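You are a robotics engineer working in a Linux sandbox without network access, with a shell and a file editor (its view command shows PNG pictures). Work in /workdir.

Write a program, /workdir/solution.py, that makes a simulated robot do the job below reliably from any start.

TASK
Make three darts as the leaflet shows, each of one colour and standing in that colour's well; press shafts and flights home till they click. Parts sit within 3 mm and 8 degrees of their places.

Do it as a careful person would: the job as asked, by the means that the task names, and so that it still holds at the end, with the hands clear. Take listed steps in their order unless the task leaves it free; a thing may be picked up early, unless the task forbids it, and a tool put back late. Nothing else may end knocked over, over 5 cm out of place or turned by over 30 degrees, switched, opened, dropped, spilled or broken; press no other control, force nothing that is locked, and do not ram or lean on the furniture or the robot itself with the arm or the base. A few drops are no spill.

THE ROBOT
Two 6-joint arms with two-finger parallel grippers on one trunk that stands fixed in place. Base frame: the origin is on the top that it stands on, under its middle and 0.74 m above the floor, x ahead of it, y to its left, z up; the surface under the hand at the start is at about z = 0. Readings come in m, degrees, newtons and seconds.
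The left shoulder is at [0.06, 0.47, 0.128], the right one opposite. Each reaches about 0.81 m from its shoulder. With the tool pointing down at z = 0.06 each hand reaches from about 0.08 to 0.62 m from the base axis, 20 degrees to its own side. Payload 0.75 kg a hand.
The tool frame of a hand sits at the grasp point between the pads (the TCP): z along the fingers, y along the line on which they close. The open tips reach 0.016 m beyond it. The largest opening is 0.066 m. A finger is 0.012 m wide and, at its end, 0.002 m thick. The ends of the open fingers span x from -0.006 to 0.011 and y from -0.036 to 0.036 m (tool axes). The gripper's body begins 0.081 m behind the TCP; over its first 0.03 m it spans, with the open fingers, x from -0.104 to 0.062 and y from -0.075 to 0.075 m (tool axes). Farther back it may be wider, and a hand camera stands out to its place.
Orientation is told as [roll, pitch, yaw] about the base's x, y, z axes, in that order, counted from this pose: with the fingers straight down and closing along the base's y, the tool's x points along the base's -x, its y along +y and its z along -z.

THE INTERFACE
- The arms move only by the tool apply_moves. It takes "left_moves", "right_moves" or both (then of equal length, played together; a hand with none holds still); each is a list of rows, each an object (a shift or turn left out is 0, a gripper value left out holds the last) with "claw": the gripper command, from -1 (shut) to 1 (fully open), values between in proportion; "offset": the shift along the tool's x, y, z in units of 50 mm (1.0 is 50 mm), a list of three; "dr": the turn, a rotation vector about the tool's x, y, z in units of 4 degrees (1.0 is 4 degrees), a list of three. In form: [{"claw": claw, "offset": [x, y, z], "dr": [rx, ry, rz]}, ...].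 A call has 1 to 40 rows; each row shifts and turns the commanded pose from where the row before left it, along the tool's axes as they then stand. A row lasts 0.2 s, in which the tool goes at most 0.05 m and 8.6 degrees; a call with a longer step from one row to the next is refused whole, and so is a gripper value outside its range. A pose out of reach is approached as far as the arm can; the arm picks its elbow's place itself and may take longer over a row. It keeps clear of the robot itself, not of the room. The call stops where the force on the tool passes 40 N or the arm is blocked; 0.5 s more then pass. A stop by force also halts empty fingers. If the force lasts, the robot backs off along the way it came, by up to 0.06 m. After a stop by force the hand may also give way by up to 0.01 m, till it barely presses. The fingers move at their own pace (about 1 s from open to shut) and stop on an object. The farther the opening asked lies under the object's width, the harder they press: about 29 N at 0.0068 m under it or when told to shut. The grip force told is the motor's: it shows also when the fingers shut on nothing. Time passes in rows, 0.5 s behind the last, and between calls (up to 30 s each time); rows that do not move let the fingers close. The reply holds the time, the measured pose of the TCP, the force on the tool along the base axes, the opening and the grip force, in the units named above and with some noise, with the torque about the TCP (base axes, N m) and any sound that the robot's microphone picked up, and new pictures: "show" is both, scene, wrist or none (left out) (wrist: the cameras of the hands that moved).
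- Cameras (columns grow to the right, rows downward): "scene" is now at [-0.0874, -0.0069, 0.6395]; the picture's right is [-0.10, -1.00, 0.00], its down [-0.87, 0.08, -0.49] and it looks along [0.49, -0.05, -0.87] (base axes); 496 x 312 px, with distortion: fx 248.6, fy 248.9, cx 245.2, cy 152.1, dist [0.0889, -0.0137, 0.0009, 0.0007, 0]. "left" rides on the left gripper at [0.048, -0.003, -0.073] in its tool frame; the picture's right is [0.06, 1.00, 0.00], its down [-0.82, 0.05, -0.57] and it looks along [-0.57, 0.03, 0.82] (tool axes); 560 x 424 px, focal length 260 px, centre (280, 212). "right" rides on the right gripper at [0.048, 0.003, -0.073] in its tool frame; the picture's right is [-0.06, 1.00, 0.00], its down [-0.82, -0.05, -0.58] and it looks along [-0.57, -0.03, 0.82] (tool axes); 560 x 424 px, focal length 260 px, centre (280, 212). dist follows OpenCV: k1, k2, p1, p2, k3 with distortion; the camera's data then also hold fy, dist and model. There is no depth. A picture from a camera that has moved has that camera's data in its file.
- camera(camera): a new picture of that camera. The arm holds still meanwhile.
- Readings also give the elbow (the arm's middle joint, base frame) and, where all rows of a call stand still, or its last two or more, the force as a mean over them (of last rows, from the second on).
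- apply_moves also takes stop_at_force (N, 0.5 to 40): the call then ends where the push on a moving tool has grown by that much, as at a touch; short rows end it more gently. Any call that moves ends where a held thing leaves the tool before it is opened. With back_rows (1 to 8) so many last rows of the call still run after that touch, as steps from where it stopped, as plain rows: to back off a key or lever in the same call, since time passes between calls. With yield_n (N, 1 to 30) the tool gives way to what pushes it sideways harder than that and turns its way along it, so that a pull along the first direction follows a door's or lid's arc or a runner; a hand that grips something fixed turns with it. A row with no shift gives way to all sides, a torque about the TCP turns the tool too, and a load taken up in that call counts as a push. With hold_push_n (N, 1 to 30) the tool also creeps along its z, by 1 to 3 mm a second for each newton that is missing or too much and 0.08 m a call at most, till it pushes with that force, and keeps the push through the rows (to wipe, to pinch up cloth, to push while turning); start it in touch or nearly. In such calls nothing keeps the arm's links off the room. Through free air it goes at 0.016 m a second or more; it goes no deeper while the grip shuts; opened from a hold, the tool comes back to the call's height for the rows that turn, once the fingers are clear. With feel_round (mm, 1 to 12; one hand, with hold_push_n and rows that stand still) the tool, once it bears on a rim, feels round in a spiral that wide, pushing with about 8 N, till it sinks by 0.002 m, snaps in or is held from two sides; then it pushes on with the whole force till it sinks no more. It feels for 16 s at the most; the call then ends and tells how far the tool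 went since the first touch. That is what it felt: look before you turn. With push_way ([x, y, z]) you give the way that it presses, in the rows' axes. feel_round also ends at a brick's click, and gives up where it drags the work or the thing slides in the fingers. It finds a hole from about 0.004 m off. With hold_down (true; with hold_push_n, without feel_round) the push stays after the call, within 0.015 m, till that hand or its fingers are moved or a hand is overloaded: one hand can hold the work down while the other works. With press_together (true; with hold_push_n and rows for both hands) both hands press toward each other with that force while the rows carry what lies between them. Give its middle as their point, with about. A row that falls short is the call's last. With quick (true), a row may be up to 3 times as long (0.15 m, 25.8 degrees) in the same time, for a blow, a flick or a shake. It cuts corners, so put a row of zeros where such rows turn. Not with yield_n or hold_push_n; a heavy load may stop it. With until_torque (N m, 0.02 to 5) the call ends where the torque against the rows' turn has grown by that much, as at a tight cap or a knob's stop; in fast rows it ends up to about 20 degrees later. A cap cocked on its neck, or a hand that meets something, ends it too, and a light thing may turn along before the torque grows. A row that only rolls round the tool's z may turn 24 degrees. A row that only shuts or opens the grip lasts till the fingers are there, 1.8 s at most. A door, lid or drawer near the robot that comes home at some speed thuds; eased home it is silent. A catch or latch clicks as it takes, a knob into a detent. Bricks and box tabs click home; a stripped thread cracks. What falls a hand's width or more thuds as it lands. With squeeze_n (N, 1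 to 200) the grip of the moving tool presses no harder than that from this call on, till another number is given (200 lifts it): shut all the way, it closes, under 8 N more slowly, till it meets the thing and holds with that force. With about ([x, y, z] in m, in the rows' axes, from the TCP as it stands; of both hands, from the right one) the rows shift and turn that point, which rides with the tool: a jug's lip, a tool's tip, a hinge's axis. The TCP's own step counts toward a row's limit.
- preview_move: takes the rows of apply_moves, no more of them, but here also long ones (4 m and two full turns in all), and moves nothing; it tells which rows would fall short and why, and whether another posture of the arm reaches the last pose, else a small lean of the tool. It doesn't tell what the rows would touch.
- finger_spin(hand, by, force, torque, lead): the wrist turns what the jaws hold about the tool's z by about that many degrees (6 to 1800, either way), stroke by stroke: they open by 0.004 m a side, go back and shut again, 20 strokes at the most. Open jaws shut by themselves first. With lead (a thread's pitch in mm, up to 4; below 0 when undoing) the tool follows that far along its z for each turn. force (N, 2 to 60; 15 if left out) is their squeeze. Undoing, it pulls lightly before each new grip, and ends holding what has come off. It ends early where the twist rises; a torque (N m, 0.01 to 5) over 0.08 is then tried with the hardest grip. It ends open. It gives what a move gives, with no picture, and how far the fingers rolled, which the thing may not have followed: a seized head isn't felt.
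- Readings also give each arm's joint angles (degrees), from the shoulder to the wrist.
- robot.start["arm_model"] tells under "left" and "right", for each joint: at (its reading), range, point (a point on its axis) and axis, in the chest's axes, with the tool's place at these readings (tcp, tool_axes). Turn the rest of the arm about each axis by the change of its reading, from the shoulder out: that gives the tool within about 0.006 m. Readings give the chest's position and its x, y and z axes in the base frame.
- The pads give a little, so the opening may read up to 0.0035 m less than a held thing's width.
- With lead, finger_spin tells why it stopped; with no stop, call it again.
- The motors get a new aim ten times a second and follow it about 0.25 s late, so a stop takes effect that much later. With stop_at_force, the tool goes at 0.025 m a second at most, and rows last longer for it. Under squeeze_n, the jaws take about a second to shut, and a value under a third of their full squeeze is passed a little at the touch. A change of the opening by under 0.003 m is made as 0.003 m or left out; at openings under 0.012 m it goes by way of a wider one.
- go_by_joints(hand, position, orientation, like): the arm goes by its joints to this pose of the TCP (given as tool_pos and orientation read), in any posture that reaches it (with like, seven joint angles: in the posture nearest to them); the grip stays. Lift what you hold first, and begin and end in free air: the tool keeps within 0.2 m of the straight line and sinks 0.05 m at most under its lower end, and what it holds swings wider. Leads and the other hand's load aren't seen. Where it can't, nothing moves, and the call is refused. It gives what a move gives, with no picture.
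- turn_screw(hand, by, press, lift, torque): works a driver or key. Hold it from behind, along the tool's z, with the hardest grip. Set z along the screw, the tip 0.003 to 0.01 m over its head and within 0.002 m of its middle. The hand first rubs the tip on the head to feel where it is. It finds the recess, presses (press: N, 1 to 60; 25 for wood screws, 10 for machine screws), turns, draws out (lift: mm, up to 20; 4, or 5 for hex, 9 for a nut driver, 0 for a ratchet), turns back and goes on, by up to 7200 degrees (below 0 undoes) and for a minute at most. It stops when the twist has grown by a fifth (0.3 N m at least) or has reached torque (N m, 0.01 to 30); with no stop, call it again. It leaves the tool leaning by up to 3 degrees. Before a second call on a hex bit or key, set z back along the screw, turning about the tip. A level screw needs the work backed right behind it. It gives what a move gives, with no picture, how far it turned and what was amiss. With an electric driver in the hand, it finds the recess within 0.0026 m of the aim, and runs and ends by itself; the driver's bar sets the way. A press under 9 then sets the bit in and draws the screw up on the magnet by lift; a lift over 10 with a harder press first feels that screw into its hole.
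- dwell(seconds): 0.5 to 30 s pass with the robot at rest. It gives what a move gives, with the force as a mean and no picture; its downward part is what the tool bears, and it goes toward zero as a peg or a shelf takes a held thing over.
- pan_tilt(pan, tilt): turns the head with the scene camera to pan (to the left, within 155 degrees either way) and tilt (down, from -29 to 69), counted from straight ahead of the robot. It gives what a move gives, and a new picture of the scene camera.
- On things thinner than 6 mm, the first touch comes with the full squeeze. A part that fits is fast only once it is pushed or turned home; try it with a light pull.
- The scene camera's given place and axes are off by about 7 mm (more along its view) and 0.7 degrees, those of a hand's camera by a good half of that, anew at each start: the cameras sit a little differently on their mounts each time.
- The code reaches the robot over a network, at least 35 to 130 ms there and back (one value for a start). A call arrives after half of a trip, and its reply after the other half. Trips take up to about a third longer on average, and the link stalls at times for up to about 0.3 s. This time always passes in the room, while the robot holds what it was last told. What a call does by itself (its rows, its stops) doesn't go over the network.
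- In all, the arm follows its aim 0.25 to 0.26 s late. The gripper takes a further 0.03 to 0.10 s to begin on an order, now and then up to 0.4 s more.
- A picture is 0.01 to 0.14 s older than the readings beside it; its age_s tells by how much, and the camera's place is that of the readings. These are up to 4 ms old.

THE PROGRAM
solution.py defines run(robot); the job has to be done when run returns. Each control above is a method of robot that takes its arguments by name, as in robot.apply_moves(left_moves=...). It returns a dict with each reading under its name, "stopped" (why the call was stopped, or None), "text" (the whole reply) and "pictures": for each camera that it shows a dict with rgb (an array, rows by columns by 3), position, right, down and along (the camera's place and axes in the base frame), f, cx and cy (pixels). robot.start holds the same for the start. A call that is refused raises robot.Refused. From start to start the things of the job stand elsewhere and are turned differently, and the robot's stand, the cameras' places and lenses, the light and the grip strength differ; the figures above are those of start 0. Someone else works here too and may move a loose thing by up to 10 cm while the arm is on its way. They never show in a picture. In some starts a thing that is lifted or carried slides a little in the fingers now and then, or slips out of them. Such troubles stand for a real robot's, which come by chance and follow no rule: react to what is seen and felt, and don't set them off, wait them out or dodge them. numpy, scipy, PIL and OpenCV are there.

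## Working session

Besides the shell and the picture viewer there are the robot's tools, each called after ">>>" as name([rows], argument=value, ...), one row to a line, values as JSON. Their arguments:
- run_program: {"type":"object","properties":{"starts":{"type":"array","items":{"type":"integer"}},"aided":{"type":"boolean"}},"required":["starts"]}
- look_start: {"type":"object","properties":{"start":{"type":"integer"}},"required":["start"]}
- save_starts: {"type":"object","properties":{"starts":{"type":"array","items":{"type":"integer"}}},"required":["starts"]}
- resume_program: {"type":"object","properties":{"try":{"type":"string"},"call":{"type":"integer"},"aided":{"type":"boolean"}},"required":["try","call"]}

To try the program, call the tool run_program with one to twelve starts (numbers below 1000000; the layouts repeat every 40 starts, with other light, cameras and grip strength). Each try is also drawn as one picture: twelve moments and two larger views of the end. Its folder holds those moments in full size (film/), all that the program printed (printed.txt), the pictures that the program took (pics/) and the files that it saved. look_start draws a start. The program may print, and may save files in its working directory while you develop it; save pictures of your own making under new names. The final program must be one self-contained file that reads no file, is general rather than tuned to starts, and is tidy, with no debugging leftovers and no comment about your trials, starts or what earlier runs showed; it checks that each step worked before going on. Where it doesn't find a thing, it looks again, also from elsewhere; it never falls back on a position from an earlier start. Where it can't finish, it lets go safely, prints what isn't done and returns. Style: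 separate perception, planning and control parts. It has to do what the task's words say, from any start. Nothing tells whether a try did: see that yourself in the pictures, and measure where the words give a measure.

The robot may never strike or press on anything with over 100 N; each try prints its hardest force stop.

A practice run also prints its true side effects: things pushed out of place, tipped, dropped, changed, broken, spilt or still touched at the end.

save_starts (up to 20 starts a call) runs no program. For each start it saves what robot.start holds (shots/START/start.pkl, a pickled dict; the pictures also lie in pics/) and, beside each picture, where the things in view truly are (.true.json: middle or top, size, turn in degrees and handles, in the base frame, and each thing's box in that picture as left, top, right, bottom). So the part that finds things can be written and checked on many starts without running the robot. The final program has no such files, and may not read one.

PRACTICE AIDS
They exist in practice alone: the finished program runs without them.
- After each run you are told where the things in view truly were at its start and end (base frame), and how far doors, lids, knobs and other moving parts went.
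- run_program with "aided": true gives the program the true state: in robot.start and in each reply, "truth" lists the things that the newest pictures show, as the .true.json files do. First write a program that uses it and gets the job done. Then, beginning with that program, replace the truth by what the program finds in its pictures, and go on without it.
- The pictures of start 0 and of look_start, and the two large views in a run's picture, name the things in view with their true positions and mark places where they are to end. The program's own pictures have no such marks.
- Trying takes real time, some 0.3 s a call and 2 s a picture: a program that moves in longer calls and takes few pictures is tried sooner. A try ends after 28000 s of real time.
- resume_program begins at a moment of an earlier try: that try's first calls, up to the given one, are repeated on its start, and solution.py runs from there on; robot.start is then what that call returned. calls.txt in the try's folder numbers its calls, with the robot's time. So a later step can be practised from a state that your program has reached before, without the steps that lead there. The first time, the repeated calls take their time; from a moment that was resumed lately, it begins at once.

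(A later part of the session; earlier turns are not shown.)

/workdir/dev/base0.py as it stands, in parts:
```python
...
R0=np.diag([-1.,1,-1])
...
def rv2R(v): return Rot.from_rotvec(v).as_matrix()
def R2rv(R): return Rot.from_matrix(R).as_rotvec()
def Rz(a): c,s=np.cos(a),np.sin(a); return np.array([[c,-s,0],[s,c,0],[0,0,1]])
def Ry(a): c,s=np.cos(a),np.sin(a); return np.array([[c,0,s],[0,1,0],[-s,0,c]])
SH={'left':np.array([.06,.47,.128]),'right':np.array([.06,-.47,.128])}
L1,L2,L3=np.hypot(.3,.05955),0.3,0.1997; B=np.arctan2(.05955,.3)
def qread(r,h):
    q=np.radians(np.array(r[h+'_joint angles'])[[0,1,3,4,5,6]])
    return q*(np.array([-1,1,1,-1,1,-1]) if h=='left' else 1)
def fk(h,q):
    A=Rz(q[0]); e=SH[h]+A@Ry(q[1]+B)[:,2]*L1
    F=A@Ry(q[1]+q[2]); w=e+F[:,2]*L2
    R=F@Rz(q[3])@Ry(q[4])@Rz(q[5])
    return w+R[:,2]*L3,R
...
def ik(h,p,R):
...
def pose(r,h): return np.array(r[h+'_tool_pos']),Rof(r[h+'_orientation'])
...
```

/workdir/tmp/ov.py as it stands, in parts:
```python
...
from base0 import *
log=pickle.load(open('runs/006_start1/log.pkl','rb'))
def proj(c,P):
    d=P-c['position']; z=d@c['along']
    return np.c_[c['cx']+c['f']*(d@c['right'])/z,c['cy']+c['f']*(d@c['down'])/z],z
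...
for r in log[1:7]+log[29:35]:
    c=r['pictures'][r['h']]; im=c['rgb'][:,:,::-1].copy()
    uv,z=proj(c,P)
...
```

View /workdir/tmp/a.png

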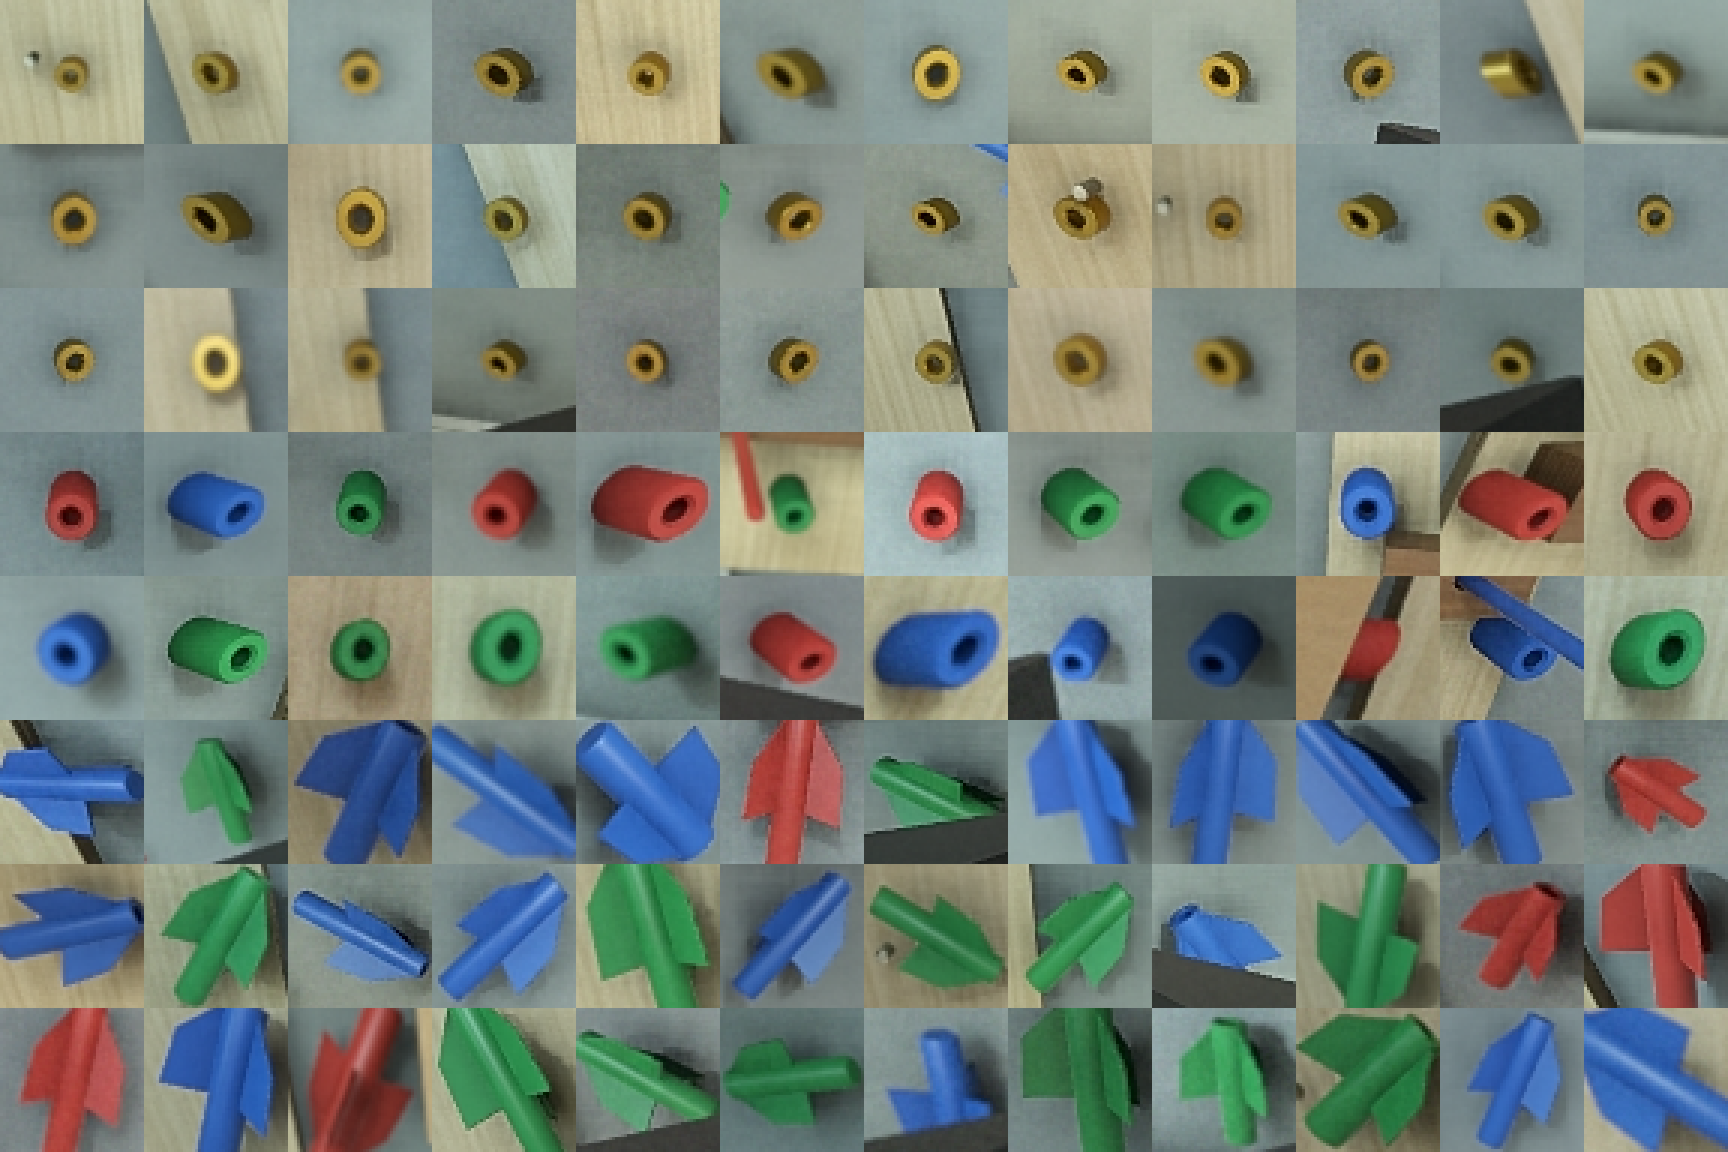

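```bash
cd /workdir; cat > dev/cal0.py <<'E'
import sys; sys.path.insert(0,'/workdir/dev')
from base0 import *
from scipy.optimize import least_squares
class V:
    def __init__(s,c):
        s.rgb=c['rgb'].astype(np.float32); s.p=np.array(c['position']); U,_,W=np.linalg.svd(np.c_[c['right'],c['down'],c['along']]); s.R=U@W
        s.f=c['f'];s.c=np.array([c['cx'],c['cy']])-.5; s.p0=s.p.copy(); s.R0=s.R.copy()
        b=cv2.GaussianBlur(s.rgb,(0,0),.7)+4; r,g,bl=b[...,0],b[...,1],b[...,2]
        s.dark=cv2.dilate(cv2.morphologyEx((b.max(2)<75).astype(np.uint8),cv2.MORPH_OPEN,np.ones((7,7))),np.ones((9,9)))
        lr,lg,lb=np.log(r),np.log(g),np.log(bl)
        sg=lambda x,w:np.clip(.5+x/w,0,1)
        s.m={'red':sg(lr-lg-.42,.2)*sg(.3-(lg-lb),.1),'green':sg(lg-lr-.25,.2)*sg(lg-lb-.1,.1),'blue':sg(lb-lr-.35,.2)*sg(lb-lg-.15,.1),'wood':sg(lr-lb-.13,.1)*sg(r-135,30)*sg(.4-(lr-lg),.1)}
    def proj(s,P,p=None,R=None):
        d=(P-(s.p if p is None else p))@(s.R if R is None else R); return s.c+s.f*d[:,:2]/np.maximum(d[:,2:],1e-3)
def samp(im,uv): return cv2.remap(im,uv[...,0].astype(np.float32),uv[...,1].astype(np.float32),cv2.INTER_LINEAR,borderMode=cv2.BORDER_REPLICATE)
def edges(v,P,T,N,cls,L):
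    u=v.proj(P); z=(P-v.p)@v.R[:,2]; H,W=v.rgb.shape[:2]
    ok=(z>.02)&(u[:,0]>4)&(u[:,0]<W-5)&(u[:,1]>4)&(u[:,1]<H-5); idx=np.nonzero(ok)[0]
    if len(idx)==0: return idx,np.zeros((0,2)),np.zeros((0,2))
    P,T,N,u=P[ok],T[ok],N[ok],u[ok]
    t=v.proj(P+T*1e-4)-u; n=np.c_[t[:,1],-t[:,0]]; n/=np.linalg.norm(n,axis=1)[:,None]; n*=np.sign(((v.proj(P+N*1e-4)-u)*n).sum(1))[:,None]
    s=np.arange(-L-4,L+4.1,.5); uv=u[:,None]+n[:,None]*s[None,:,None]
    m=samp(v.m[cls],uv); col=samp(v.rgb,uv)
    K=np.arange(8,len(s)-8); sc=sum(m[:,K-j]-m[:,K+j] for j in(2,3,4,5))/4
    k=K[np.argmax(sc-.1*np.abs(s[K])/L+.05*(m[:,K-1]-m[:,K+1]),1)]; i=np.arange(len(k)); good=sc[i,k-8]>.5
    d=col[i,k-4]-col[i,k+4]; g=-np.einsum('nsc,nc->ns',np.gradient(col,axis=1),d)
    e=s[k]
    for it in range(4):
        w=np.maximum(g,0)**2*np.exp(-.5*((s[None]-e[:,None])/1.3)**2)+1e-9; e=(w*s).sum(1)/w.sum(1)
    hit=u+n*e[:,None]
    good&=samp(v.dark,hit[:,None])[:,0]==0
    return idx[good],hit[good],n[good]
def rect(a,b,z,step=.004):
    C=np.array([[a,b,0],[-a,b,0],[-a,-b,0],[a,-b,0],[a,b,0]])/2;P=[];T=[]
    for i in range(4):
        l=np.linalg.norm(C[i+1]-C[i]);t=(C[i+1]-C[i])/l
        for s in np.arange(.004,l-.003,step): P.append(C[i]+t*s+[0,0,z]);T.append(t)
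    T=np.array(T); return np.array(P),T,np.cross(T,[0,0,1])
def ring(c,r,sign,n=36):
    a=np.arange(n)*2*np.pi/n;N=np.c_[np.cos(a),np.sin(a),0*a]; return c+r*N,np.cross([0,0,1],N),N*sign
def model(g):
    # g: stand xyyaw, shaftboard, flightboard, spacing, ro, ri
    out=[]
    def place(e,x,cls): R=Rz(x[2]); out.append((e[0]@R.T+[x[0],x[1],0],e[1]@R.T,e[2]@R.T,cls))
    place(rect(.23,.08,.032),g[:3],'wood');place(rect(.22,.3,g[12],.006),g[3:6],'wood');place(rect(.22,.3,g[12],.006),g[6:9],'wood')
    for k,c in enumerate(('red','blue','green')):
        place(ring(np.array([(k-1)*g[9],0,.032]),g[10],1),g[:3],c);place(ring(np.array([(k-1)*g[9],0,.032]),g[11],-1,24),g[:3],c)
    return out
def fitcam(v,M,Ls=(25,15,8,4,3,3)):
    for L in Ls:
        E=[edges(v,*m,L) if (m[3]=='wood' or L<9) else (np.zeros(0,int),np.zeros((0,2)),np.zeros((0,2))) for m in M]
        P=np.vstack([m[0][e[0]] for m,e in zip(M,E)]);h=np.vstack([e[1] for e in E]);n=np.vstack([e[2] for e in E])
        def res(x): return np.r_[((v.proj(P,v.p+x[:3],rv2R(x[3:])@v.R)-h)*n).sum(1),(v.p+x[:3]-v.p0)/.01*L*.1]
        o=least_squares(res,np.zeros(6),loss='cauchy',f_scale=L/8,x_scale=[.001]*3+[.005]*3)
        v.p=v.p+o.x[:3];v.R=rv2R(o.x[3:])@v.R
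    v.E=E; r=o.fun[:-3]; v.cov=np.linalg.inv(o.jac.T@o.jac)*.3**2
    return len(r),np.median(np.abs(r))*1.48,np.mean(np.abs(r)<1)
if __name__=='__main__':
    log=pickle.load(open(sys.argv[1]+'/log.pkl','rb')); T={}
    for r in log:
        for t in r['truth']: T[t['name']]=[t['centre'][0],t['centre'][1],np.radians(t['yaw'])]
    g=np.array(T['dart stand']+T['shaft board']+T['flight board']+[.07,.017,.011,.009])
    Vs=[V(r['pictures'][r['h']]) for r in log]
    for it in range(3):
        M=model(g); Q=[fitcam(v,M,(30,20,12,8,4,3) if it==0 else (4,3)) for v in Vs]
        use=[v for v,q in zip(Vs,Q) if q[2]>.8 and q[0]>120]
        # Gauss-Newton over the shared geometry with the cameras eliminated
        for k in range(3):
            Hs=np.zeros((13,13));bs=np.zeros(13);M=model(g);Ms=[model(g+np.eye(13)[j]*1e-6) for j in range(13)]
            for v in use:
                h=np.vstack([e[1] for e in v.E]);n=np.vstack([e[2] for e in v.E])
                f=lambda M,x:((v.proj(np.vstack([m[0][e[0]] for m,e in zip(M,v.E)]),v.p+x[:3],rv2R(x[3:])@v.R)-h)*n).sum(1)
                r=f(M,np.zeros(6));A=np.array([(f(m,np.zeros(6))-r)/1e-6 for m in Ms]).T;Bm=np.array([(f(M,e*1e-6)-r)/1e-6 for e in np.eye(6)]).T
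                w=1/np.sqrt(1+(r/.5)**2);A*=w[:,None];Bm*=w[:,None];r=r*w
                A-=Bm@np.linalg.lstsq(Bm,A,rcond=None)[0];Hs+=A.T@A;bs+=A.T@r
            g0=np.array(T['dart stand']+T['shaft board']+T['flight board']+list(g[9:]));pw=np.array([1/.001,1/.001,1/.02]*3+[0]*4)**2
            g=g-np.linalg.solve(Hs+np.diag(pw),bs+pw*(g-g0))
            for v in use: fitcam(v,model(g),(3,))
        print(len(use),g[:9],np.degrees(g[[2,5,8]]),g[9:]*1000)
    out=[]
    for v,r in zip(Vs,log):
        q=fitcam(v,model(g),(3,3));h=r['h'];p,R=pose(r,h)
        D=v.R@v.R0.T; tcp=v.p+D@(p-v.p0)
        out.append(dict(h=h,q=qread(r,h),p=p,R=R,cp0=v.p0,cR0=v.R0,cp=v.p,cR=v.R,cov=v.cov,qual=q,force=r[h+'_contact_force'],cmd=r['cmd']))
        print(h[0],np.degrees(qread(r,h)).round(),'%d %.2f %.2f'%q,'tool rot',np.degrees(R.T@R2rv(D)).round(1),'base rot',np.degrees(R2rv(D)).round(1),'tcp',((tcp-p)*1000).round(1),'sd',np.degrees(np.sqrt(np.trace(v.cov[3:,3:]))).round(2))
    pickle.dump(out,open(sys.argv[1]+'/cams.pkl','wb'))
E
time python3 dev/cal0.py runs/006_start1
```

```text
12 [ 0.2794 -0.0383 -1.5545  0.3198  0.2382 -1.5715  0.3198 -0.2929 -1.5701] [-89.0642 -90.0427 -89.9613] [74.8995 17.6435 11.3867  8.1744]
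55 [ 0.2794 -0.0384 -1.5545  0.3198  0.2384 -1.5722  0.3198 -0.293  -1.5702] [-89.0641 -90.0796 -89.967 ] [75.025  17.7038 11.3633  8.3094]
55 [ 0.2794 -0.0384 -1.5545  0.3198  0.2384 -1.5722  0.3198 -0.293  -1.5702] [-89.0638 -90.0791 -89.9678] [75.0248 17.7039 11.3604  8.3138]
l [-36. -26. 125.  -9.  55. 162.] 423 0.18 0.89 tool rot [-1.3  0.9 -4.7] base rot [-2.7  1.1  4. ] tcp [ 2.5 -3.2  0.8] sd 0.06
l [-66.  33.  42.  -5. 105. -33.] 446 0.13 0.92 tool rot [ 2.1 -0.  -3.4] base rot [-1.5  1.4  3.4] tcp [-5.1  0.4 -1.5] sd 0.05
l [-61.  33.  56.  -7.  86.  95.] 360 0.20 0.96 tool rot [-1.1 -1.6 -4. ] base rot [-1.4  1.5  3.9] tcp [ 2.3 -1.2 -1.4] sd 0.06
l [-69.  33.  52.   0.  94. -43.] 395 0.18 0.95 tool rot [ 2.1  0.4 -3.7] base rot [-1.8  1.4  3.6] tcp [-5.4  0.6 -2.2] sd 0.04
l [-48.  -1.  99.   1.  84.  17.] 408 0.18 0.84 tool rot [ 1.4 -1.5 -4. ] base rot [-1.9  0.5  4.1] tcp [-4.6  1.7 -3. ] sd 0.04
l [-58.  17.  71. -10.  83.  36.] 378 0.17 0.90 tool rot [ 0.7 -1.8 -4.1] base rot [-1.5  1.7  3.9] tcp [-1.   1.5 -1.8] sd 0.07
l [-56.  13.  80. -20.  74. -56.] 427 0.14 0.94 tool rot [ 2.   0.5 -4.3] base rot [-1.4  2.   4.1] tcp [-5.1 -2.5  0.8] sd 0.05
l [-69.  37.  43.  -2.  97. -91.] 438 0.18 0.91 tool rot [ 1.2  1.7 -3.6] base rot [-1.7  1.4  3.6] tcp [-5.8 -3.3 -1.3] sd 0.04
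l [-45.   1.  98.  -8.  84. -59.] 197 0.14 0.99 tool rot [ 2.   0.9 -4. ] base rot [-1.6  0.6  4.2] tcp [-6.5 -3.6 -1.5] sd 0.06
l [-68.  29.  59.  -3.  85. -95.] 445 0.15 0.96 tool rot [ 1.1  1.8 -4. ] base rot [-1.8  1.6  3.8] tcp [-5.6 -3.6 -1. ] sd 0.03
l [-66.  28.  65.   0.  79.  83.] 348 0.18 0.97 tool rot [-0.7 -1.6 -4.1] base rot [-1.7  1.5  3.9] tcp [ 1.8 -0.1 -1.9] sd 0.05
l [-65.  39.  40.  -0.  98.  99.] 334 0.16 0.96 tool rot [-1.2 -1.4 -3.6] base rot [-1.6  1.2  3.5] tcp [ 2.2 -1.6 -1.9] sd 0.07
l [-44. -23. 126.  -0.  57.  82.] 378 0.16 0.88 tool rot [-0.7 -1.3 -4.7] base rot [-2.5  1.3  4. ] tcp [ 1.1  0.7 -2. ] sd 0.06
l [-76.  38.  45.  17.  96.  98.] 382 0.16 0.98 tool rot [-0.9 -1.5 -3.6] base rot [-2.1  1.2  3.1] tcp [ 2.7 -1.3 -2.7] sd 0.09
l [-60.  11.  80. -16.  73. -83.] 498 0.11 0.95 tool rot [ 1.6  1.3 -4.3] base rot [-1.6  2.1  4. ] tcp [-5.1 -3.6  1.1] sd 0.03
l [-70.  28.  53.   6.  86. 164.] 402 0.11 0.94 tool rot [-1.6  0.6 -3.8] base rot [-2.   1.5  3.3] tcp [ 0.  -5.7 -0.9] sd 0.04
l [-55. -12. 108.   2.  78. -40.] 342 0.16 0.93 tool rot [ 2.   0.3 -4.2] base rot [-2.2  1.1  3.9] tcp [-7.1 -1.  -3.3] sd 0.05
l [-64.  36.  44.  -8. 100. -41.] 414 0.17 0.95 tool rot [ 2.2  0.3 -3.5] base rot [-1.5  1.4  3.6] tcp [-5.3  0.  -0.7] sd 0.05
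l [-75.  32.  46.   9. 102. -15.] 465 0.15 0.93 tool rot [ 2.  -0.4 -3.4] base rot [-1.9  1.4  3.2] tcp [-3.5  1.8 -3.2] sd 0.04
l [ -44.   10.   99.  -42.   55. -171.] 369 0.16 0.93 tool rot [-0.8  1.9 -4.7] base rot [-1.   2.3  4.5] tcp [ 5.6 -3.2  2.4] sd 0.06
l [ -41.    2.   97.  -11.   80. -130.] 128 0.14 1.00 tool rot [-0.1  2.1 -4.2] base rot [-1.7  0.7  4.3] tcp [-1.7 -6.9 -0.5] sd 0.13
l [ -54.   25.   63.  -20.   81. -172.] 393 0.14 0.95 tool rot [-1.2  1.6 -4.1] base rot [-1.3  1.7  4. ] tcp [ 0.7 -5.9  1.9] sd 0.06
l [-70.  39.  34.   6. 108.  10.] 441 0.16 0.93 tool rot [ 1.6 -1.2 -3.2] base rot [-1.7  1.1  3.2] tcp [-1.8  2.1 -2.7] sd 0.04
l [-50.  43.  35. -22. 102. 121.] 434 0.16 0.94 tool rot [-1.9 -0.7 -3.5] base rot [-0.8  1.4  3.7] tcp [ 2.7 -2.9 -0.8] sd 0.04
l [-51. -11. 105.  -3.  80. -63.] 297 0.14 0.98 tool rot [ 1.8  1.  -4.1] base rot [-2.1  1.1  4. ] tcp [-6.8 -3.4 -2.2] sd 0.05
l [-45.   5.  99. -33.  65.  35.] 428 0.15 0.89 tool rot [ 0.4 -2.  -4.5] base rot [-1.1  2.1  4.4] tcp [-1.3  1.1 -0.8] sd 0.05
l [-59.   5.  96. -19.  58. -55.] 432 0.16 0.92 tool rot [ 1.9  0.3 -4.7] base rot [-1.7  2.3  4.2] tcp [-4.6 -1.9  0.4] sd 0.04
l [-72.  32.  41.   5. 106. -15.] 466 0.15 0.93 tool rot [ 2.  -0.5 -3.3] base rot [-1.8  1.3  3.2] tcp [-3.8  1.8 -2.7] sd 0.04
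r [  0. -15. 148.  63.  63. -38.] 194 0.24 0.69 tool rot [ -0.  -10.6  -0.1] base rot [ 0.1 -6.6 -8.3] tcp [-62.7 -16.2  28.3] sd 0.13
r [ 48.   9.  94.  28.  64. 142.] 367 0.17 0.98 tool rot [2.3 4.4 0.6] base rot [ 4.8  1.4 -0.8] tcp [-0.5  3.3  7. ] sd 0.07
r [ 63.   8.  84.   0.  81. -17.] 456 0.17 0.97 tool rot [-3.7 -3.  -0.5] base rot [3.6 3.1 1. ] tcp [-9.6  2.3 -0.3] sd 0.05
r [60.  5. 89. 11. 72. 77.] 435 0.14 0.98 tool rot [-2.5  3.9  0.3] base rot [3.7 2.8 0.5] tcp [-6.3  3.9  3.8] sd 0.04
r [ 46. -16. 112.   0.  76. -20.] 465 0.21 0.92 tool rot [-3.5 -3.1 -0. ] base rot [4.3 1.9 0.6] tcp [-9.1  5.5 -1.4] sd 0.05
r [66. 16. 76. -1. 84. 19.] 447 0.18 0.94 tool rot [-4.9  0.1 -0.7] base rot [3.2 3.6 1. ] tcp [-9.2  1.6 -0.8] sd 0.05
r [ 67.  31.  51.  -0.  98. 121.] 466 0.18 0.95 tool rot [ 1.3  5.1 -1.8] base rot [3.3 4.1 1.8] tcp [-6.7  1.2 -0.4] sd 0.05
r [ 65.  33.  49.  -5. 103. -70.] 317 0.13 0.98 tool rot [ 0.  -5.2 -2.2] base rot [3.6 3.8 1.9] tcp [-8.3 -0.6 -2.5] sd 0.06
r [ 54.  30.  60.  -8. 116. -26.] 460 0.19 0.98 tool rot [-3.7 -3.6 -3.4] base rot [4.6 3.9 1.2] tcp [-9.6 -0.7 -4.7] sd 0.05
r [60. 23. 69.  6. 89. -6.] 397 0.15 0.98 tool rot [-4.4 -2.3 -1.1] base rot [4.  3.1 0.8] tcp [-8.8  2.4  1.3] sd 0.04
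r [ 66.  33.  45.  -2. 101. 172.] 377 0.16 0.98 tool rot [ 4.9  2.3 -2. ] base rot [3.5 4.1 2.2] tcp [-6.3  0.2 -1. ] sd 0.09
r [ 70.  34.  42. -12. 107. -96.] 380 0.12 0.98 tool rot [ 2.1 -4.7 -2.5] base rot [3.  4.1 2.5] tcp [-7.  -1.5 -4.1] sd 0.1
r [ 47. -16. 127.   6.  49. 116.] 156 0.13 0.96 tool rot [0.3 3.8 1.8] base rot [ 3.7  1.8 -0.6] tcp [-3.3  3.7  1. ] sd 0.06
r [ 34.  12. 104.  45.  67. -95.] 356 0.19 0.95 tool rot [ 3.  -4.5  0.1] base rot [ 4.9 -0.4 -2.5] tcp [3.4 3.2 8.9] sd 0.05
r [ 62.   2. 104.   2.  55. -37.] 363 0.16 0.99 tool rot [-1.6 -3.4  1.6] base rot [ 3.3  2.4 -0.5] tcp [-6.4  1.5  1. ] sd 0.06
r [ 58.  14.  80.   5.  80. -46.] 345 0.15 0.98 tool rot [-1.8 -4.6 -0.4] base rot [4.1 2.8 0.6] tcp [-8.2  2.3  1.2] sd 0.08
r [  42.    8.   96.    5.   80. -111.] 183 0.14 0.98 tool rot [ 3.7 -4.  -0.4] base rot [ 5.1  1.8 -0.2] tcp [-7.1  3.6 -0.9] sd 0.1
r [62. 24. 60.  6. 97. 51.] 432 0.17 0.99 tool rot [-4.3  2.7 -1.8] base rot [3.8 3.5 1.5] tcp [-8.5  2.3  1.3] sd 0.05
r [ 50.  12.  78.  23.  81. 106.] 463 0.17 0.95 tool rot [-0.5  5.2 -0.7] base rot [4.8 2.1 0.5] tcp [-4.2  3.9  6.7] sd 0.04
r [ 61.  19.  74.   8.  80. 128.] 446 0.15 0.97 tool rot [ 1.7  4.9 -0.4] base rot [4.  3.3 0.8] tcp [-6.1  3.   2.4] sd 0.04
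r [ 65.   5. 103. -16.  78.  94.] 264 0.14 0.97 tool rot [-0.7  5.1 -0.1] base rot [ 2.8  4.3 -0.1] tcp [-10.5   0.3  -6.2] sd 0.03
r [56. 10. 86. 13. 77. 23.] 486 0.15 0.99 tool rot [-4.8  0.1 -0.2] base rot [4.1 2.5 0.3] tcp [-7.2  4.1  3.4] sd 0.05
r [ 62.  28.  54.  -1. 101. -64.] 373 0.15 0.98 tool rot [-0.4 -5.1 -2. ] base rot [4.  3.4 1.9] tcp [-8.8  0.2 -1.4] sd 0.05
r [ 49.  30.  55.  15.  99. -86.] 375 0.17 0.98 tool rot [ 1.9 -5.2 -2.1] base rot [5.4 2.3 1. ] tcp [-6.7  1.4  3.7] sd 0.05
r [ 57.   2.  97. -11.  86. -40.] 539 0.20 0.95 tool rot [-2.7 -4.3 -0.8] base rot [3.8 3.5 0.7] tcp [-11.1   1.5  -5.5] sd 0.03
r [ 64.  26.  52.  -1. 106. -13.] 461 0.15 0.97 tool rot [-4.1 -2.7 -2.5] base rot [3.6 3.5 2.2] tcp [-9.   0.7 -1.3] sd 0.05
r [ 50. -27. 141.  42.  32. -11.] 429 0.24 0.92 tool rot [-1.5 -2.6  2.4] base rot [ 3.   0.5 -2.4] tcp [1.9 1.4 6.1] sd 0.05
r [  49.   14.   89.   22.   69. -123.] 412 0.20 0.97 tool rot [ 4.4 -2.7  0.4] base rot [ 4.9  1.6 -0.6] tcp [-3.1  3.2  5. ] sd 0.06
real	0m9.298s
user	0m8.916s
sys	0m0.555s
```

```bash
cd /workdir; cat > dev/cal1.py <<'E'
import sys; sys.path.insert(0,'/workdir/dev')
from base0 import *
from scipy.optimize import least_squares
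def frames(h,q):
    A=Rz(q[0]); U=A@Ry(q[1]+B); e=SH[h]+U[:,2]*L1
    F=A@Ry(q[1]+q[2]); w=e+F[:,2]*L2; G=F@Rz(q[3]); Hh=G@Ry(q[4]); R=Hh@Rz(q[5])
    return [SH[h],SH[h],e,w,w,w],[A[:,2],A[:,1],A[:,1],F[:,2],G[:,1],R[:,2]],w+R[:,2]*L3,R
def grav(h,q):
    o,a,p,R=frames(h,q); g=np.array([0,0,-9.81])
    ms=[(.8,o[1]*.3+o[2]*.7,1),(.55,o[2]*.5+o[3]*.5,2),(.5,o[3]-a[3]*.04,2),(.8,o[3]+R[:,2]*.09,5)]
    return np.array([sum(m*np.cross(c-o[j],g)@a[j] for m,c,k in ms if k>=j) for j in range(6)])
def tw(d):
    o,a,p,R=frames(d['h'],d['q']); return np.array([np.r_[np.cross(a[j],d['cp0']-o[j]),a[j]] for j in range(6)]).T
def predict(d,x,feats):
    h=d['h'];q=d['q'];dq=x[:6].copy();k=12;tau=grav(h,q)
    for f,j in feats:
        if f=='sag': dq[j]+=x[k]*tau[j]
        if f=='play': dq[j]+=x[k]*np.tanh(tau[j]/.05)
        if f=='gain': dq[j]+=x[k]*q[j]
        if f=='sin': dq[j]+=x[k]*np.sin(q[j])
        if f=='cos': dq[j]+=x[k]*np.cos(q[j])
        if f=='dir': dq[j]+=x[k]*d['dir'][j]
        k+=1
    p0,R0_=fk(h,q);p1,R1=fk(h,q+dq);D=R1@R0_.T
    cp=p1+D@(d['cp0']-p0);cR=D@d['cR0']
    return cp+R1@x[6:9],rv2R(R1@x[9:12])@cR
def fit(Ds,feats,verbose=False):
    def res(x):
        o=[]
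        for d in Ds:
            p,R=predict(d,x,feats);o.append(np.r_[(d['cp']-p)*1000,np.degrees(R2rv(d['cR']@R.T))*4])
        return np.r_[np.concatenate(o),x[6:9]/.003*.5,x[9:12]/.007*.5,x[12:]*5]
    o=least_squares(res,np.zeros(12+len(feats)),loss='soft_l1')
    r=o.fun[:6*len(Ds)].reshape(-1,6)/[1,1,1,4,4,4]
    if verbose:
        print(feats,'\n  rms',r.std(0).round(2),'off',np.degrees(o.x[:6]).round(2),'mount',(o.x[6:9]*1000).round(1),np.degrees(o.x[9:12]).round(2),np.degrees(o.x[12:]).round(2))
    return o.cost,r
if __name__=='__main__':
  D=pickle.load(open(sys.argv[1]+'/cams.pkl','rb'))
  for a,b in zip(D,D[1:]): b['dir']=np.sign(b['q']-a['q'])
  D[0]['dir']=np.zeros(6)
  for h in SH:
    Ds=[d for d in D if d['h']==h and d['qual'][2]>.8]; feats=[]; fit(Ds,feats,True)
    for it in range(5):
        C=[(f,j) for f in('sag','play','gain','dir','sin','cos') for j in range(6) if (f,j) not in feats and not(f in('sag','play') and j in(0,5))]
        sc=[fit(Ds,feats+[c])[0] for c in C]; print([(C[i],round(sc[i],1)) for i in np.argsort(sc)[:4]]);feats.append(C[int(np.argmin(sc))]); fit(Ds,feats,True)
E
time python3 dev/cal1.py runs/006_start1
```

```text
Still running in the background as job /tmp/bash_jobs.1000/8c86b30c5c86 (pid 1621).
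```

```bash
cd /workdir; cat /tmp/bash_jobs.1000/8c86b30c5c86/stdout; kill -- -$(cat /tmp/bash_jobs.1000/8c86b30c5c86/pid)
python3 - <<'E'
s=open('dev/cal1.py').read()
i=s.index('def fit(');j=s.index("if __name__")
s=s[:i]+'''def feat(d,f,j):
    q=d['q'];tau=d['tau']
    return {'sag':tau[j],'play':np.tanh(tau[j]/.05),'gain':q[j],'sin':np.sin(q[j]),'cos':np.cos(q[j]),'dir':d['dir'][j],'fr':d['fr'][j]}[f]
def prep(Ds):
    x=np.zeros(12)
    for it in range(3):
        for d in Ds:
            def res(x):
                p,R=predict(d,x,[]);return np.r_[(d['cp']-p)*1000,np.degrees(R2rv(d['cR']@R.T))*4]
            d['tau']=grav(d['h'],d['q']);d['fr']=frames_j(d).T@np.array(d['force'])
            r=res(x);d['J']=np.array([(r-res(x+e*1e-6))/1e-6 for e in np.eye(12)]).T;d['y']=r+d['J']@x
        x=fit(Ds,[])[2]
def frames_j(d):
    o,a,p,R=frames(d['h'],d['q']);return np.array([np.cross(a[j],p-o[j]) for j in range(6)]).T
def fit(Ds,feats,verbose=False):
    A=np.vstack([np.c_[d['J'],np.array([d['J'][:,j]*feat(d,f,j) for f,j in feats]).reshape(-1,6).T] for d in Ds]);y=np.concatenate([d['y'] for d in Ds])
    pr=np.diag(np.r_[np.zeros(6),[.5/.003]*3,[.5/.007]*3,[5]*len(feats)])
    x=np.linalg.lstsq(np.vstack([A,pr]),np.r_[y,np.zeros(len(pr))],rcond=None)[0]
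    r=(y-A@x).reshape(-1,6)
    if verbose: print(feats,'\\n  rms',(r/[1,1,1,4,4,4]).std(0).round(2),'off',np.degrees(x[:6]).round(2),'mount',(x[6:9]*1000).round(1),np.degrees(x[9:12]).round(2),np.degrees(x[12:]).round(2))
    return (r**2).sum(),r,x
'''+s[j:].replace("feats=[];","feats=[];prep(Ds);").replace("'dir','sin'","'dir','fr','sin'")
open('dev/cal1.py','w').write(s)
E
time python3 dev/cal1.py runs/006_start1
```

```text
[] 
  rms [0.26 0.33 0.75 0.05 0.07 0.03] off [ 0.37 -0.68  1.04 -1.66 -1.46 -3.42] mount [4.  0.8 2.2] [0.15 0.07 0.03] []
[(('gain', 2), np.float64(16.5)), (('cos', 2), np.float64(16.5)), (('sag', 1), np.float64(18.9)), (('sin', 1), np.float64(19.0))]
[('gain', 2)] 
  rms [0.26 0.29 0.36 0.1  0.08 0.03] off [ 0.37 -0.75  1.43 -1.65 -1.53 -3.4 ] mount [4.  0.7 2.1] [0.15 0.07 0.01] [-0.21]
[(('fr', 4), np.float64(15.8)), (('cos', 4), np.float64(15.8)), (('gain', 4), np.float64(15.8)), (('sag', 3), np.float64(16.0))]
[('gain', 2), ('fr', 4)] 
  rms [0.27 0.33 0.33 0.09 0.08 0.03] off [ 0.37 -0.76  1.46 -1.65 -1.52 -3.4 ] mount [4.  0.7 2.2] [0.15 0.06 0.01] [-0.23 -0.02]
[(('sin', 3), np.float64(15.3)), (('sag', 3), np.float64(15.3)), (('gain', 3), np.float64(15.3)), (('play', 3), np.float64(15.4))]
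[('gain', 2), ('fr', 4), ('sin', 3)] 
  rms [0.26 0.32 0.33 0.1  0.07 0.04] off [ 0.37 -0.76  1.44 -1.67 -1.5  -3.4 ] mount [4.  0.7 2.3] [0.14 0.07 0.  ] [-0.23 -0.02 -0.16]
[(('gain', 4), np.float64(14.8)), (('cos', 4), np.float64(14.8)), (('sin', 4), np.float64(15.1)), (('sag', 4), np.float64(15.1))]
[('gain', 2), ('fr', 4), ('sin', 3), ('gain', 4)] 
  rms [0.27 0.33 0.3  0.09 0.07 0.04] off [ 0.37 -0.77  1.47 -1.67 -1.3  -3.4 ] mount [4.  0.7 2.4] [0.14 0.08 0.  ] [-0.26 -0.01 -0.17 -0.14]
[(('play', 4), np.float64(14.4)), (('dir', 1), np.float64(14.6)), (('sin', 0), np.float64(14.7)), (('gain', 0), np.float64(14.7))]
[('gain', 2), ('fr', 4), ('sin', 3), ('gain', 4), ('play', 4)] 
  rms [0.26 0.32 0.29 0.09 0.07 0.04] off [ 0.37 -0.77  1.49 -1.67 -1.09 -3.4 ] mount [4.  0.7 2.4] [0.14 0.07 0.  ] [-0.27 -0.01 -0.17 -0.25 -0.08]
[] 
  rms [1.01 0.75 1.54 0.05 0.05 0.12] off [-1.3  -1.6   1.65  5.02 -1.48 -2.37] mount [0.1 1.5 5. ] [ 0.27  0.   -0.21] []
[(('cos', 2), np.float64(86.5)), (('gain', 2), np.float64(86.5)), (('sin', 1), np.float64(101.5)), (('gain', 1), np.float64(101.7))]
[('cos', 2)] 
  rms [0.87 0.67 0.78 0.16 0.13 0.16] off [-1.27 -1.68  1.82  5.01 -1.68 -2.42] mount [0.2 1.5 4.3] [ 0.29  0.02 -0.15] [0.5]
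[(('gain', 4), np.float64(72.0)), (('cos', 4), np.float64(72.6)), (('sin', 4), np.float64(77.5)), (('sin', 0), np.float64(79.0))]
[('cos', 2), ('gain', 4)] 
  rms [0.97 0.76 0.61 0.11 0.09 0.12] off [-1.29 -1.72  1.81  5.01 -0.79 -2.43] mount [0.2 1.5 4.4] [ 0.27  0.03 -0.15] [ 0.69 -0.61]
[(('sin', 0), np.float64(58.9)), (('gain', 0), np.float64(59.1)), (('cos', 0), np.float64(59.5)), (('dir', 0), np.float64(67.0))]
[('cos', 2), ('gain', 4), ('sin', 0)] 
  rms [0.63 0.67 0.67 0.11 0.08 0.17] off [-2.25 -1.76  1.69  4.99 -0.44 -2.46] mount [0.  1.5 5.4] [ 0.25  0.03 -0.11] [ 0.68 -0.73  1.12]
[(('gain', 3), np.float64(55.3)), (('sin', 3), np.float64(55.4)), (('sag', 2), np.float64(55.4)), (('sag', 3), np.float64(55.6))]
[('cos', 2), ('gain', 4), ('sin', 0), ('gain', 3)] 
  rms [0.58 0.63 0.66 0.12 0.08 0.16] off [-2.24 -1.77  1.64  5.02 -0.36 -2.45] mount [0.  1.4 5.7] [ 0.27  0.03 -0.1 ] [ 0.68 -0.75  1.1  -0.34]
[(('sag', 2), np.float64(51.7)), (('play', 4), np.float64(53.8)), (('cos', 1), np.float64(53.8)), (('sag', 4), np.float64(54.2))]
[('cos', 2), ('gain', 4), ('sin', 0), ('gain', 3), ('sag', 2)] 
  rms [0.59 0.65 0.56 0.11 0.08 0.16] off [-2.28 -1.78  3.42  5.02 -0.27 -2.44] mount [0.  1.4 5.8] [ 0.28  0.04 -0.11] [ 0.69 -0.81  1.15 -0.35 -0.4 ]
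real	0m1.818s
user	0m1.824s
sys	0m0.071s
```

```bash
cd /workdir; cat > dev/cal2.py <<'E'
import sys; sys.path.insert(0,'/workdir/dev')
from cal1 import *
D=pickle.load(open(sys.argv[1]+'/cams.pkl','rb'))
for a,b in zip(D,D[1:]): b['dir']=np.sign(b['q']-a['q'])
D[0]['dir']=np.zeros(6)
def col(d,f,j):
    h=d['h'];q=d['q'];o,a,p,R=frames(h,q)
    if f=='base': return np.r_[np.eye(3)[j],0,0,0]*17.45*57.3
    if f=='baser': e=np.eye(3)[j]; return np.r_[np.cross(e,d['cp0']-o[0])*1000,e*57.3*4]
    if f=='len':
        A=Rz(q[0]);U=A@Ry(q[1]+B);F=A@Ry(q[1]+q[2]);G=F@Rz(q[3])@Ry(q[4])
        v=[U[:,2],F[:,2],A[:,0],A[:,1],U[:,0],F[:,0],G[:,0],G[:,1]][j]; return np.r_[v,0,0,0]*1000
    return d['J'][:,j]*feat(d,f,j)
def fit2(Ds,feats,verbose=False):
    A=np.vstack([np.c_[d['J'],np.array([col(d,f,j) for f,j in feats]).reshape(-1,6).T] for d in Ds]);y=np.concatenate([d['y'] for d in Ds])
    pr=np.diag(np.r_[np.zeros(6),[.2/.003]*3,[.2/.007]*3,[5]*len(feats)])
    x=np.linalg.lstsq(np.vstack([A,pr]),np.r_[y,np.zeros(len(pr))],rcond=None)[0]
    r=(y-A@x).reshape(-1,6)
    if verbose: print('  rms',(r/[1,1,1,4,4,4]).std(0).round(2),'off',np.degrees(x[:6]).round(2),'mount',(x[6:9]*1000).round(1),np.degrees(x[9:12]).round(2),[(f,round(float(v*(1000 if f[0] in('base','len') else 57.3)),2)) for f,v in zip(feats,x[12:])])
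    return (r**2).sum(),r,x
for h in SH:
    Ds=[d for d in D if d['h']==h and d['qual'][2]>.8]; feats=[];prep(Ds); fit2(Ds,feats,True)
    for it in range(6):
        C=[(f,j) for f in('sag','play','gain','dir','fr') for j in range(6) if not(f in('sag','play') and j in(0,5))]+[('base',j) for j in range(3)]+[('baser',j) for j in range(2)]+[('len',j) for j in range(8)]
        C=[c for c in C if c not in feats]
        sc=[fit2(Ds,feats+[c])[0] for c in C]; print([(C[i],round(float(sc[i]),1)) for i in np.argsort(sc)[:4]]);feats.append(C[int(np.argmin(sc))]); fit2(Ds,feats,True)
E
python3 dev/cal2.py runs/006_start1
```

```text
  rms [0.26 0.33 0.75 0.05 0.07 0.03] off [ 0.37 -0.68  1.04 -1.65 -1.46 -3.66] mount [4.  1.  2.2] [0.15 0.07 0.28] []
[(('len', 2), 8.5), (('base', 0), 8.7), (('len', 1), 9.0), (('len', 6), 10.8)]
  rms [0.25 0.22 0.14 0.05 0.07 0.03] off [ 0.36 -0.25  0.55 -1.65 -1.44 -3.34] mount [4.  0.7 1.5] [ 0.15  0.08 -0.07] [(('len', 2), -2.21)]
[(('base', 0), 4.8), (('baser', 0), 6.2), (('baser', 1), 6.3), (('len', 3), 6.5)]
  rms [0.25 0.17 0.13 0.03 0.05 0.03] off [ 0.58 -0.22  0.45 -1.67 -1.34 -3.18] mount [4.  0.8 1.8] [ 0.14  0.07 -0.02] [(('len', 2), -1.33), (('base', 0), -2.06)]
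[(('gain', 0), 4.5), (('len', 5), 4.5), (('dir', 1), 4.6), (('gain', 4), 4.6)]
  rms [0.24 0.18 0.13 0.02 0.04 0.03] off [ 0.67 -0.23  0.42 -1.67 -1.3  -3.14] mount [3.9 0.8 2.1] [ 0.14  0.07 -0.05] [(('len', 2), -1.24), (('base', 0), -2.2), (('gain', 0), 0.07)]
[(('baser', 0), 4.3), (('len', 5), 4.3), (('dir', 1), 4.3), (('len', 3), 4.4)]
  rms [0.24 0.17 0.13 0.03 0.04 0.02] off [ 0.67 -0.33  0.46 -1.71 -1.31 -3.17] mount [3.9 0.8 2.1] [ 0.14  0.06 -0.04] [(('len', 2), -1.33), (('base', 0), -1.8), (('gain', 0), 0.09), (('baser', 0), 0.09)]
[(('dir', 1), 4.1), (('sag', 1), 4.2), (('gain', 1), 4.2), (('len', 5), 4.2)]
  rms [0.24 0.16 0.12 0.03 0.04 0.02] off [ 0.67 -0.31  0.44 -1.72 -1.31 -3.16] mount [3.9 0.8 2. ] [ 0.14  0.06 -0.04] [(('len', 2), -1.38), (('base', 0), -1.87), (('gain', 0), 0.08), (('baser', 0), 0.09), (('dir', 1), -0.01)]
[(('dir', 0), 4.0), (('gain', 4), 4.0), (('len', 5), 4.0), (('base', 2), 4.0)]
  rms [0.23 0.16 0.12 0.03 0.04 0.03] off [ 0.7  -0.31  0.44 -1.72 -1.31 -3.16] mount [3.9 0.8 2. ] [ 0.14  0.06 -0.04] [(('len', 2), -1.38), (('base', 0), -1.88), (('gain', 0), 0.1), (('baser', 0), 0.09), (('dir', 1), -0.01), (('dir', 0), -0.01)]
  rms [1.   0.75 1.54 0.05 0.05 0.12] off [-1.3  -1.59  1.64  5.02 -1.47 -1.4 ] mount [0.2 0.7 5. ] [ 0.27  0.   -1.18] []
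[(('len', 2), 26.7), (('base', 1), 36.0), (('len', 1), 44.5), (('len', 6), 78.1)]
  rms [0.62 0.53 0.28 0.05 0.05 0.1 ] off [-1.23 -0.26  0.14  4.99 -1.39 -2.17] mount [0.2 1.2 3.1] [ 0.26  0.02 -0.31] [(('len', 2), -6.91)]
[(('gain', 0), 19.4), (('base', 1), 20.6), (('len', 0), 20.7), (('base', 2), 21.0)]
  rms [0.38 0.34 0.25 0.05 0.05 0.14] off [-1.73 -0.33  0.11  4.98 -1.28 -2.34] mount [0.1 1.3 3.8] [ 0.25  0.02 -0.14] [(('len', 2), -6.71), (('gain', 0), 0.48)]
[(('base', 2), 14.9), (('len', 5), 15.9), (('len', 0), 17.1), (('gain', 3), 17.6)]
  rms [0.32 0.35 0.22 0.05 0.06 0.11] off [-1.67 -0.39 -0.06  4.98 -1.06 -2.39] mount [0.1 1.4 2.7] [ 0.26  0.02 -0.04] [(('len', 2), -6.4), (('gain', 0), 0.44), (('base', 2), -2.45)]
[(('base', 0), 13.2), (('gain', 3), 13.8), (('sag', 3), 14.0), (('play', 3), 14.3)]
  rms [0.34 0.27 0.22 0.05 0.04 0.1 ] off [-1.81 -0.37 -0.12  4.99 -1.   -2.47] mount [0.1 1.3 2.7] [ 0.26  0.02 -0.09] [(('len', 2), -5.73), (('gain', 0), 0.43), (('base', 2), -2.59), (('base', 0), -1.42)]
[(('base', 1), 7.4), (('baser', 0), 11.0), (('baser', 1), 11.1), (('len', 3), 12.2)]
  rms [0.26 0.2  0.22 0.04 0.04 0.06] off [-1.16 -0.39  0.04  5.01 -1.14 -2.58] mount [0.  1.3 3.5] [ 0.27  0.03 -0.05] [(('len', 2), 1.29), (('gain', 0), -0.26), (('base', 2), -1.11), (('base', 0), -5.35), (('base', 1), -5.85)]
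[(('baser', 1), 5.8), (('baser', 0), 6.1), (('sag', 1), 7.0), (('gain', 1), 7.0)]
  rms [0.24 0.19 0.17 0.04 0.04 0.05] off [-1.29 -0.45 -0.01  4.85 -1.14 -2.6 ] mount [-0.   1.3  3.7] [ 0.28  0.03 -0.03] [(('len', 2), 1.24), (('gain', 0), -0.15), (('base', 2), -0.83), (('base', 0), -6.08), (('base', 1), -5.58), (('baser', 1), 0.2)]
```

```bash
cd /workdir; cat >> dev/cal2.py <<'E'
print('----')
for h in SH:
    Ds=[d for d in D if d['h']==h and d['qual'][2]>.8]
    b=[('base',j) for j in range(3)]
    for f in (b,b+[('baser',0),('baser',1)],b+[('sag',1),('sag',2),('sag',3),('sag',4)],b+[('baser',0),('baser',1),('sag',1),('sag',2),('sag',3),('sag',4)]): print(round(fit2(Ds,f,True)[0],1))
E
python3 dev/cal2.py runs/006_start1 | sed -n '/----/,$p'
cat > tmp/k.py <<'E'
import sys; sys.path.insert(0,'/workdir/dev')
from cal1 import *
log=pickle.load(open('runs/006_start1/log.pkl','rb'))
for h in SH:
    X=[];Y=[];Dd=[];prev=None
    for r in log:
        if r['h']!=h: continue
        q=ik(h,*pose(r,h)); o,a,p,R=frames(h,q)
        J=np.array([np.r_[np.cross(a[j],p-o[j]),a[j]] for j in range(6)])
        X.append(r['cmd']-q);Y.append(-J@np.r_[r[h+'_contact_force'],r[h+'_ft_torque']]);Dd.append(np.sign(q-prev) if prev is not None else 0*q);prev=q
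    X,Y,Dd=map(np.array,(X,Y,Dd))
    for j in range(6):
        k=np.polyfit(X[:,j],Y[:,j],1); m=np.polyfit(Dd[1:,j],np.degrees(X[1:,j]),1)
        print(h,j,'K',k.round(2),'resid',(Y[:,j]-np.polyval(k,X[:,j])).std().round(3),'tau sd',Y[:,j].std().round(2),'lag vs dir',m.round(2),np.degrees(X[:,j]).std().round(2))
E
python3 tmp/k.py
```

```text
----
  rms [0.24 0.22 0.14 0.02 0.04 0.03] off [ 0.64 -0.24  0.47 -1.68 -1.33 -3.1 ] mount [3.9 0.8 2.5] [ 0.14  0.06 -0.05] [(('base', 0), -3.07), (('base', 1), 0.96), (('base', 2), 0.63)]
4.8
  rms [0.24 0.19 0.14 0.02 0.04 0.02] off [ 0.61 -0.37  0.5  -1.73 -1.33 -3.13] mount [3.9 0.8 2.4] [ 0.14  0.06 -0.04] [(('base', 0), -2.59), (('base', 1), 1.06), (('base', 2), 0.4), (('baser', 0), 0.11), (('baser', 1), -0.0)]
4.5
  rms [0.24 0.22 0.13 0.02 0.04 0.03] off [ 0.65 -0.18  0.49 -1.69 -1.34 -3.08] mount [3.9 0.9 2.5] [ 0.14  0.06 -0.05] [(('base', 0), -3.22), (('base', 1), 1.01), (('base', 2), 0.75), (('sag', 1), -0.0), (('sag', 2), -0.01), (('sag', 3), 0.04), (('sag', 4), -0.05)]
4.7
  rms [0.24 0.19 0.14 0.02 0.04 0.02] off [ 0.63 -0.29  0.62 -1.75 -1.33 -3.11] mount [3.9 0.9 2.3] [ 0.14  0.06 -0.05] [(('base', 0), -2.75), (('base', 1), 1.14), (('base', 2), 0.45), (('baser', 0), 0.14), (('baser', 1), -0.0), (('sag', 1), -0.01), (('sag', 2), -0.03), (('sag', 3), -0.06), (('sag', 4), -0.05)]
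4.3
  rms [0.28 0.18 0.22 0.04 0.04 0.07] off [-1.43 -0.42  0.02  5.   -1.08 -2.59] mount [-0.   1.3  3.6] [ 0.27  0.02 -0.03] [(('base', 0), -4.6), (('base', 1), -4.63), (('base', 2), -1.38)]
8.2
  rms [0.24 0.19 0.17 0.04 0.04 0.05] off [-1.44 -0.34 -0.04  4.83 -1.12 -2.61] mount [-0.   1.3  3.7] [ 0.28  0.03 -0.02] [(('base', 0), -5.51), (('base', 1), -4.51), (('base', 2), -0.96), (('baser', 0), 0.1), (('baser', 1), 0.16)]
5.9
  rms [0.27 0.18 0.22 0.03 0.04 0.07] off [-1.44 -0.37  0.61  5.   -1.09 -2.57] mount [-0.   1.3  3.7] [ 0.26  0.03 -0.06] [(('base', 0), -4.68), (('base', 1), -4.67), (('base', 2), -1.25), (('sag', 1), -0.0), (('sag', 2), -0.14), (('sag', 3), 0.07), (('sag', 4), 0.25)]
7.5
  rms [0.24 0.19 0.17 0.04 0.04 0.05] off [-1.44 -0.28  0.09  4.84 -1.12 -2.61] mount [-0.   1.3  3.8] [ 0.27  0.03 -0.03] [(('base', 0), -5.49), (('base', 1), -4.52), (('base', 2), -0.82), (('baser', 0), 0.14), (('baser', 1), 0.12), (('sag', 1), -0.0), (('sag', 2), -0.03), (('sag', 3), 0.1), (('sag', 4), 0.12)]
5.7
left 0 K [41.49 -0.04] resid 0.495 tau sd 0.56 lag vs dir [-0.02  0.02] 0.35
left 1 K [-22.48  -0.71] resid 0.815 tau sd 0.85 lag vs dir [ 0.38 -0.51] 0.57
left 2 K [73.56 -1.  ] resid 2.462 tau sd 2.58 lag vs dir [0.24 0.43] 0.59
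left 3 K [11.57 -0.01] resid 0.2 tau sd 0.21 lag vs dir [ 0.09 -0.14] 0.25
left 4 K [79.95  0.01] resid 1.886 tau sd 1.94 lag vs dir [-0.06 -0.35] 0.32
left 5 K [ 2.72 -0.  ] resid 0.026 tau sd 0.03 lag vs dir [ 0.17 -0.  ] 0.27
right 0 K [38.43 -0.13] resid 0.41 tau sd 0.42 lag vs dir [0.05 0.07] 0.12
right 1 K [-24.33  -0.46] resid 0.763 tau sd 0.8 lag vs dir [ 0.49 -0.25] 0.57
right 2 K [188.17  -0.9 ] resid 1.924 tau sd 2.47 lag vs dir [0.32 0.2 ] 0.47
right 3 K [14.5  -0.02] resid 0.185 tau sd 0.2 lag vs dir [0.09 0.1 ] 0.27
right 4 K [-5.13 -0.28] resid 1.598 tau sd 1.6 lag vs dir [ 0.06 -0.25] 0.27
right 5 K [1.27 0.  ] resid 0.023 tau sd 0.02 lag vs dir [0.21 0.02] 0.29
```

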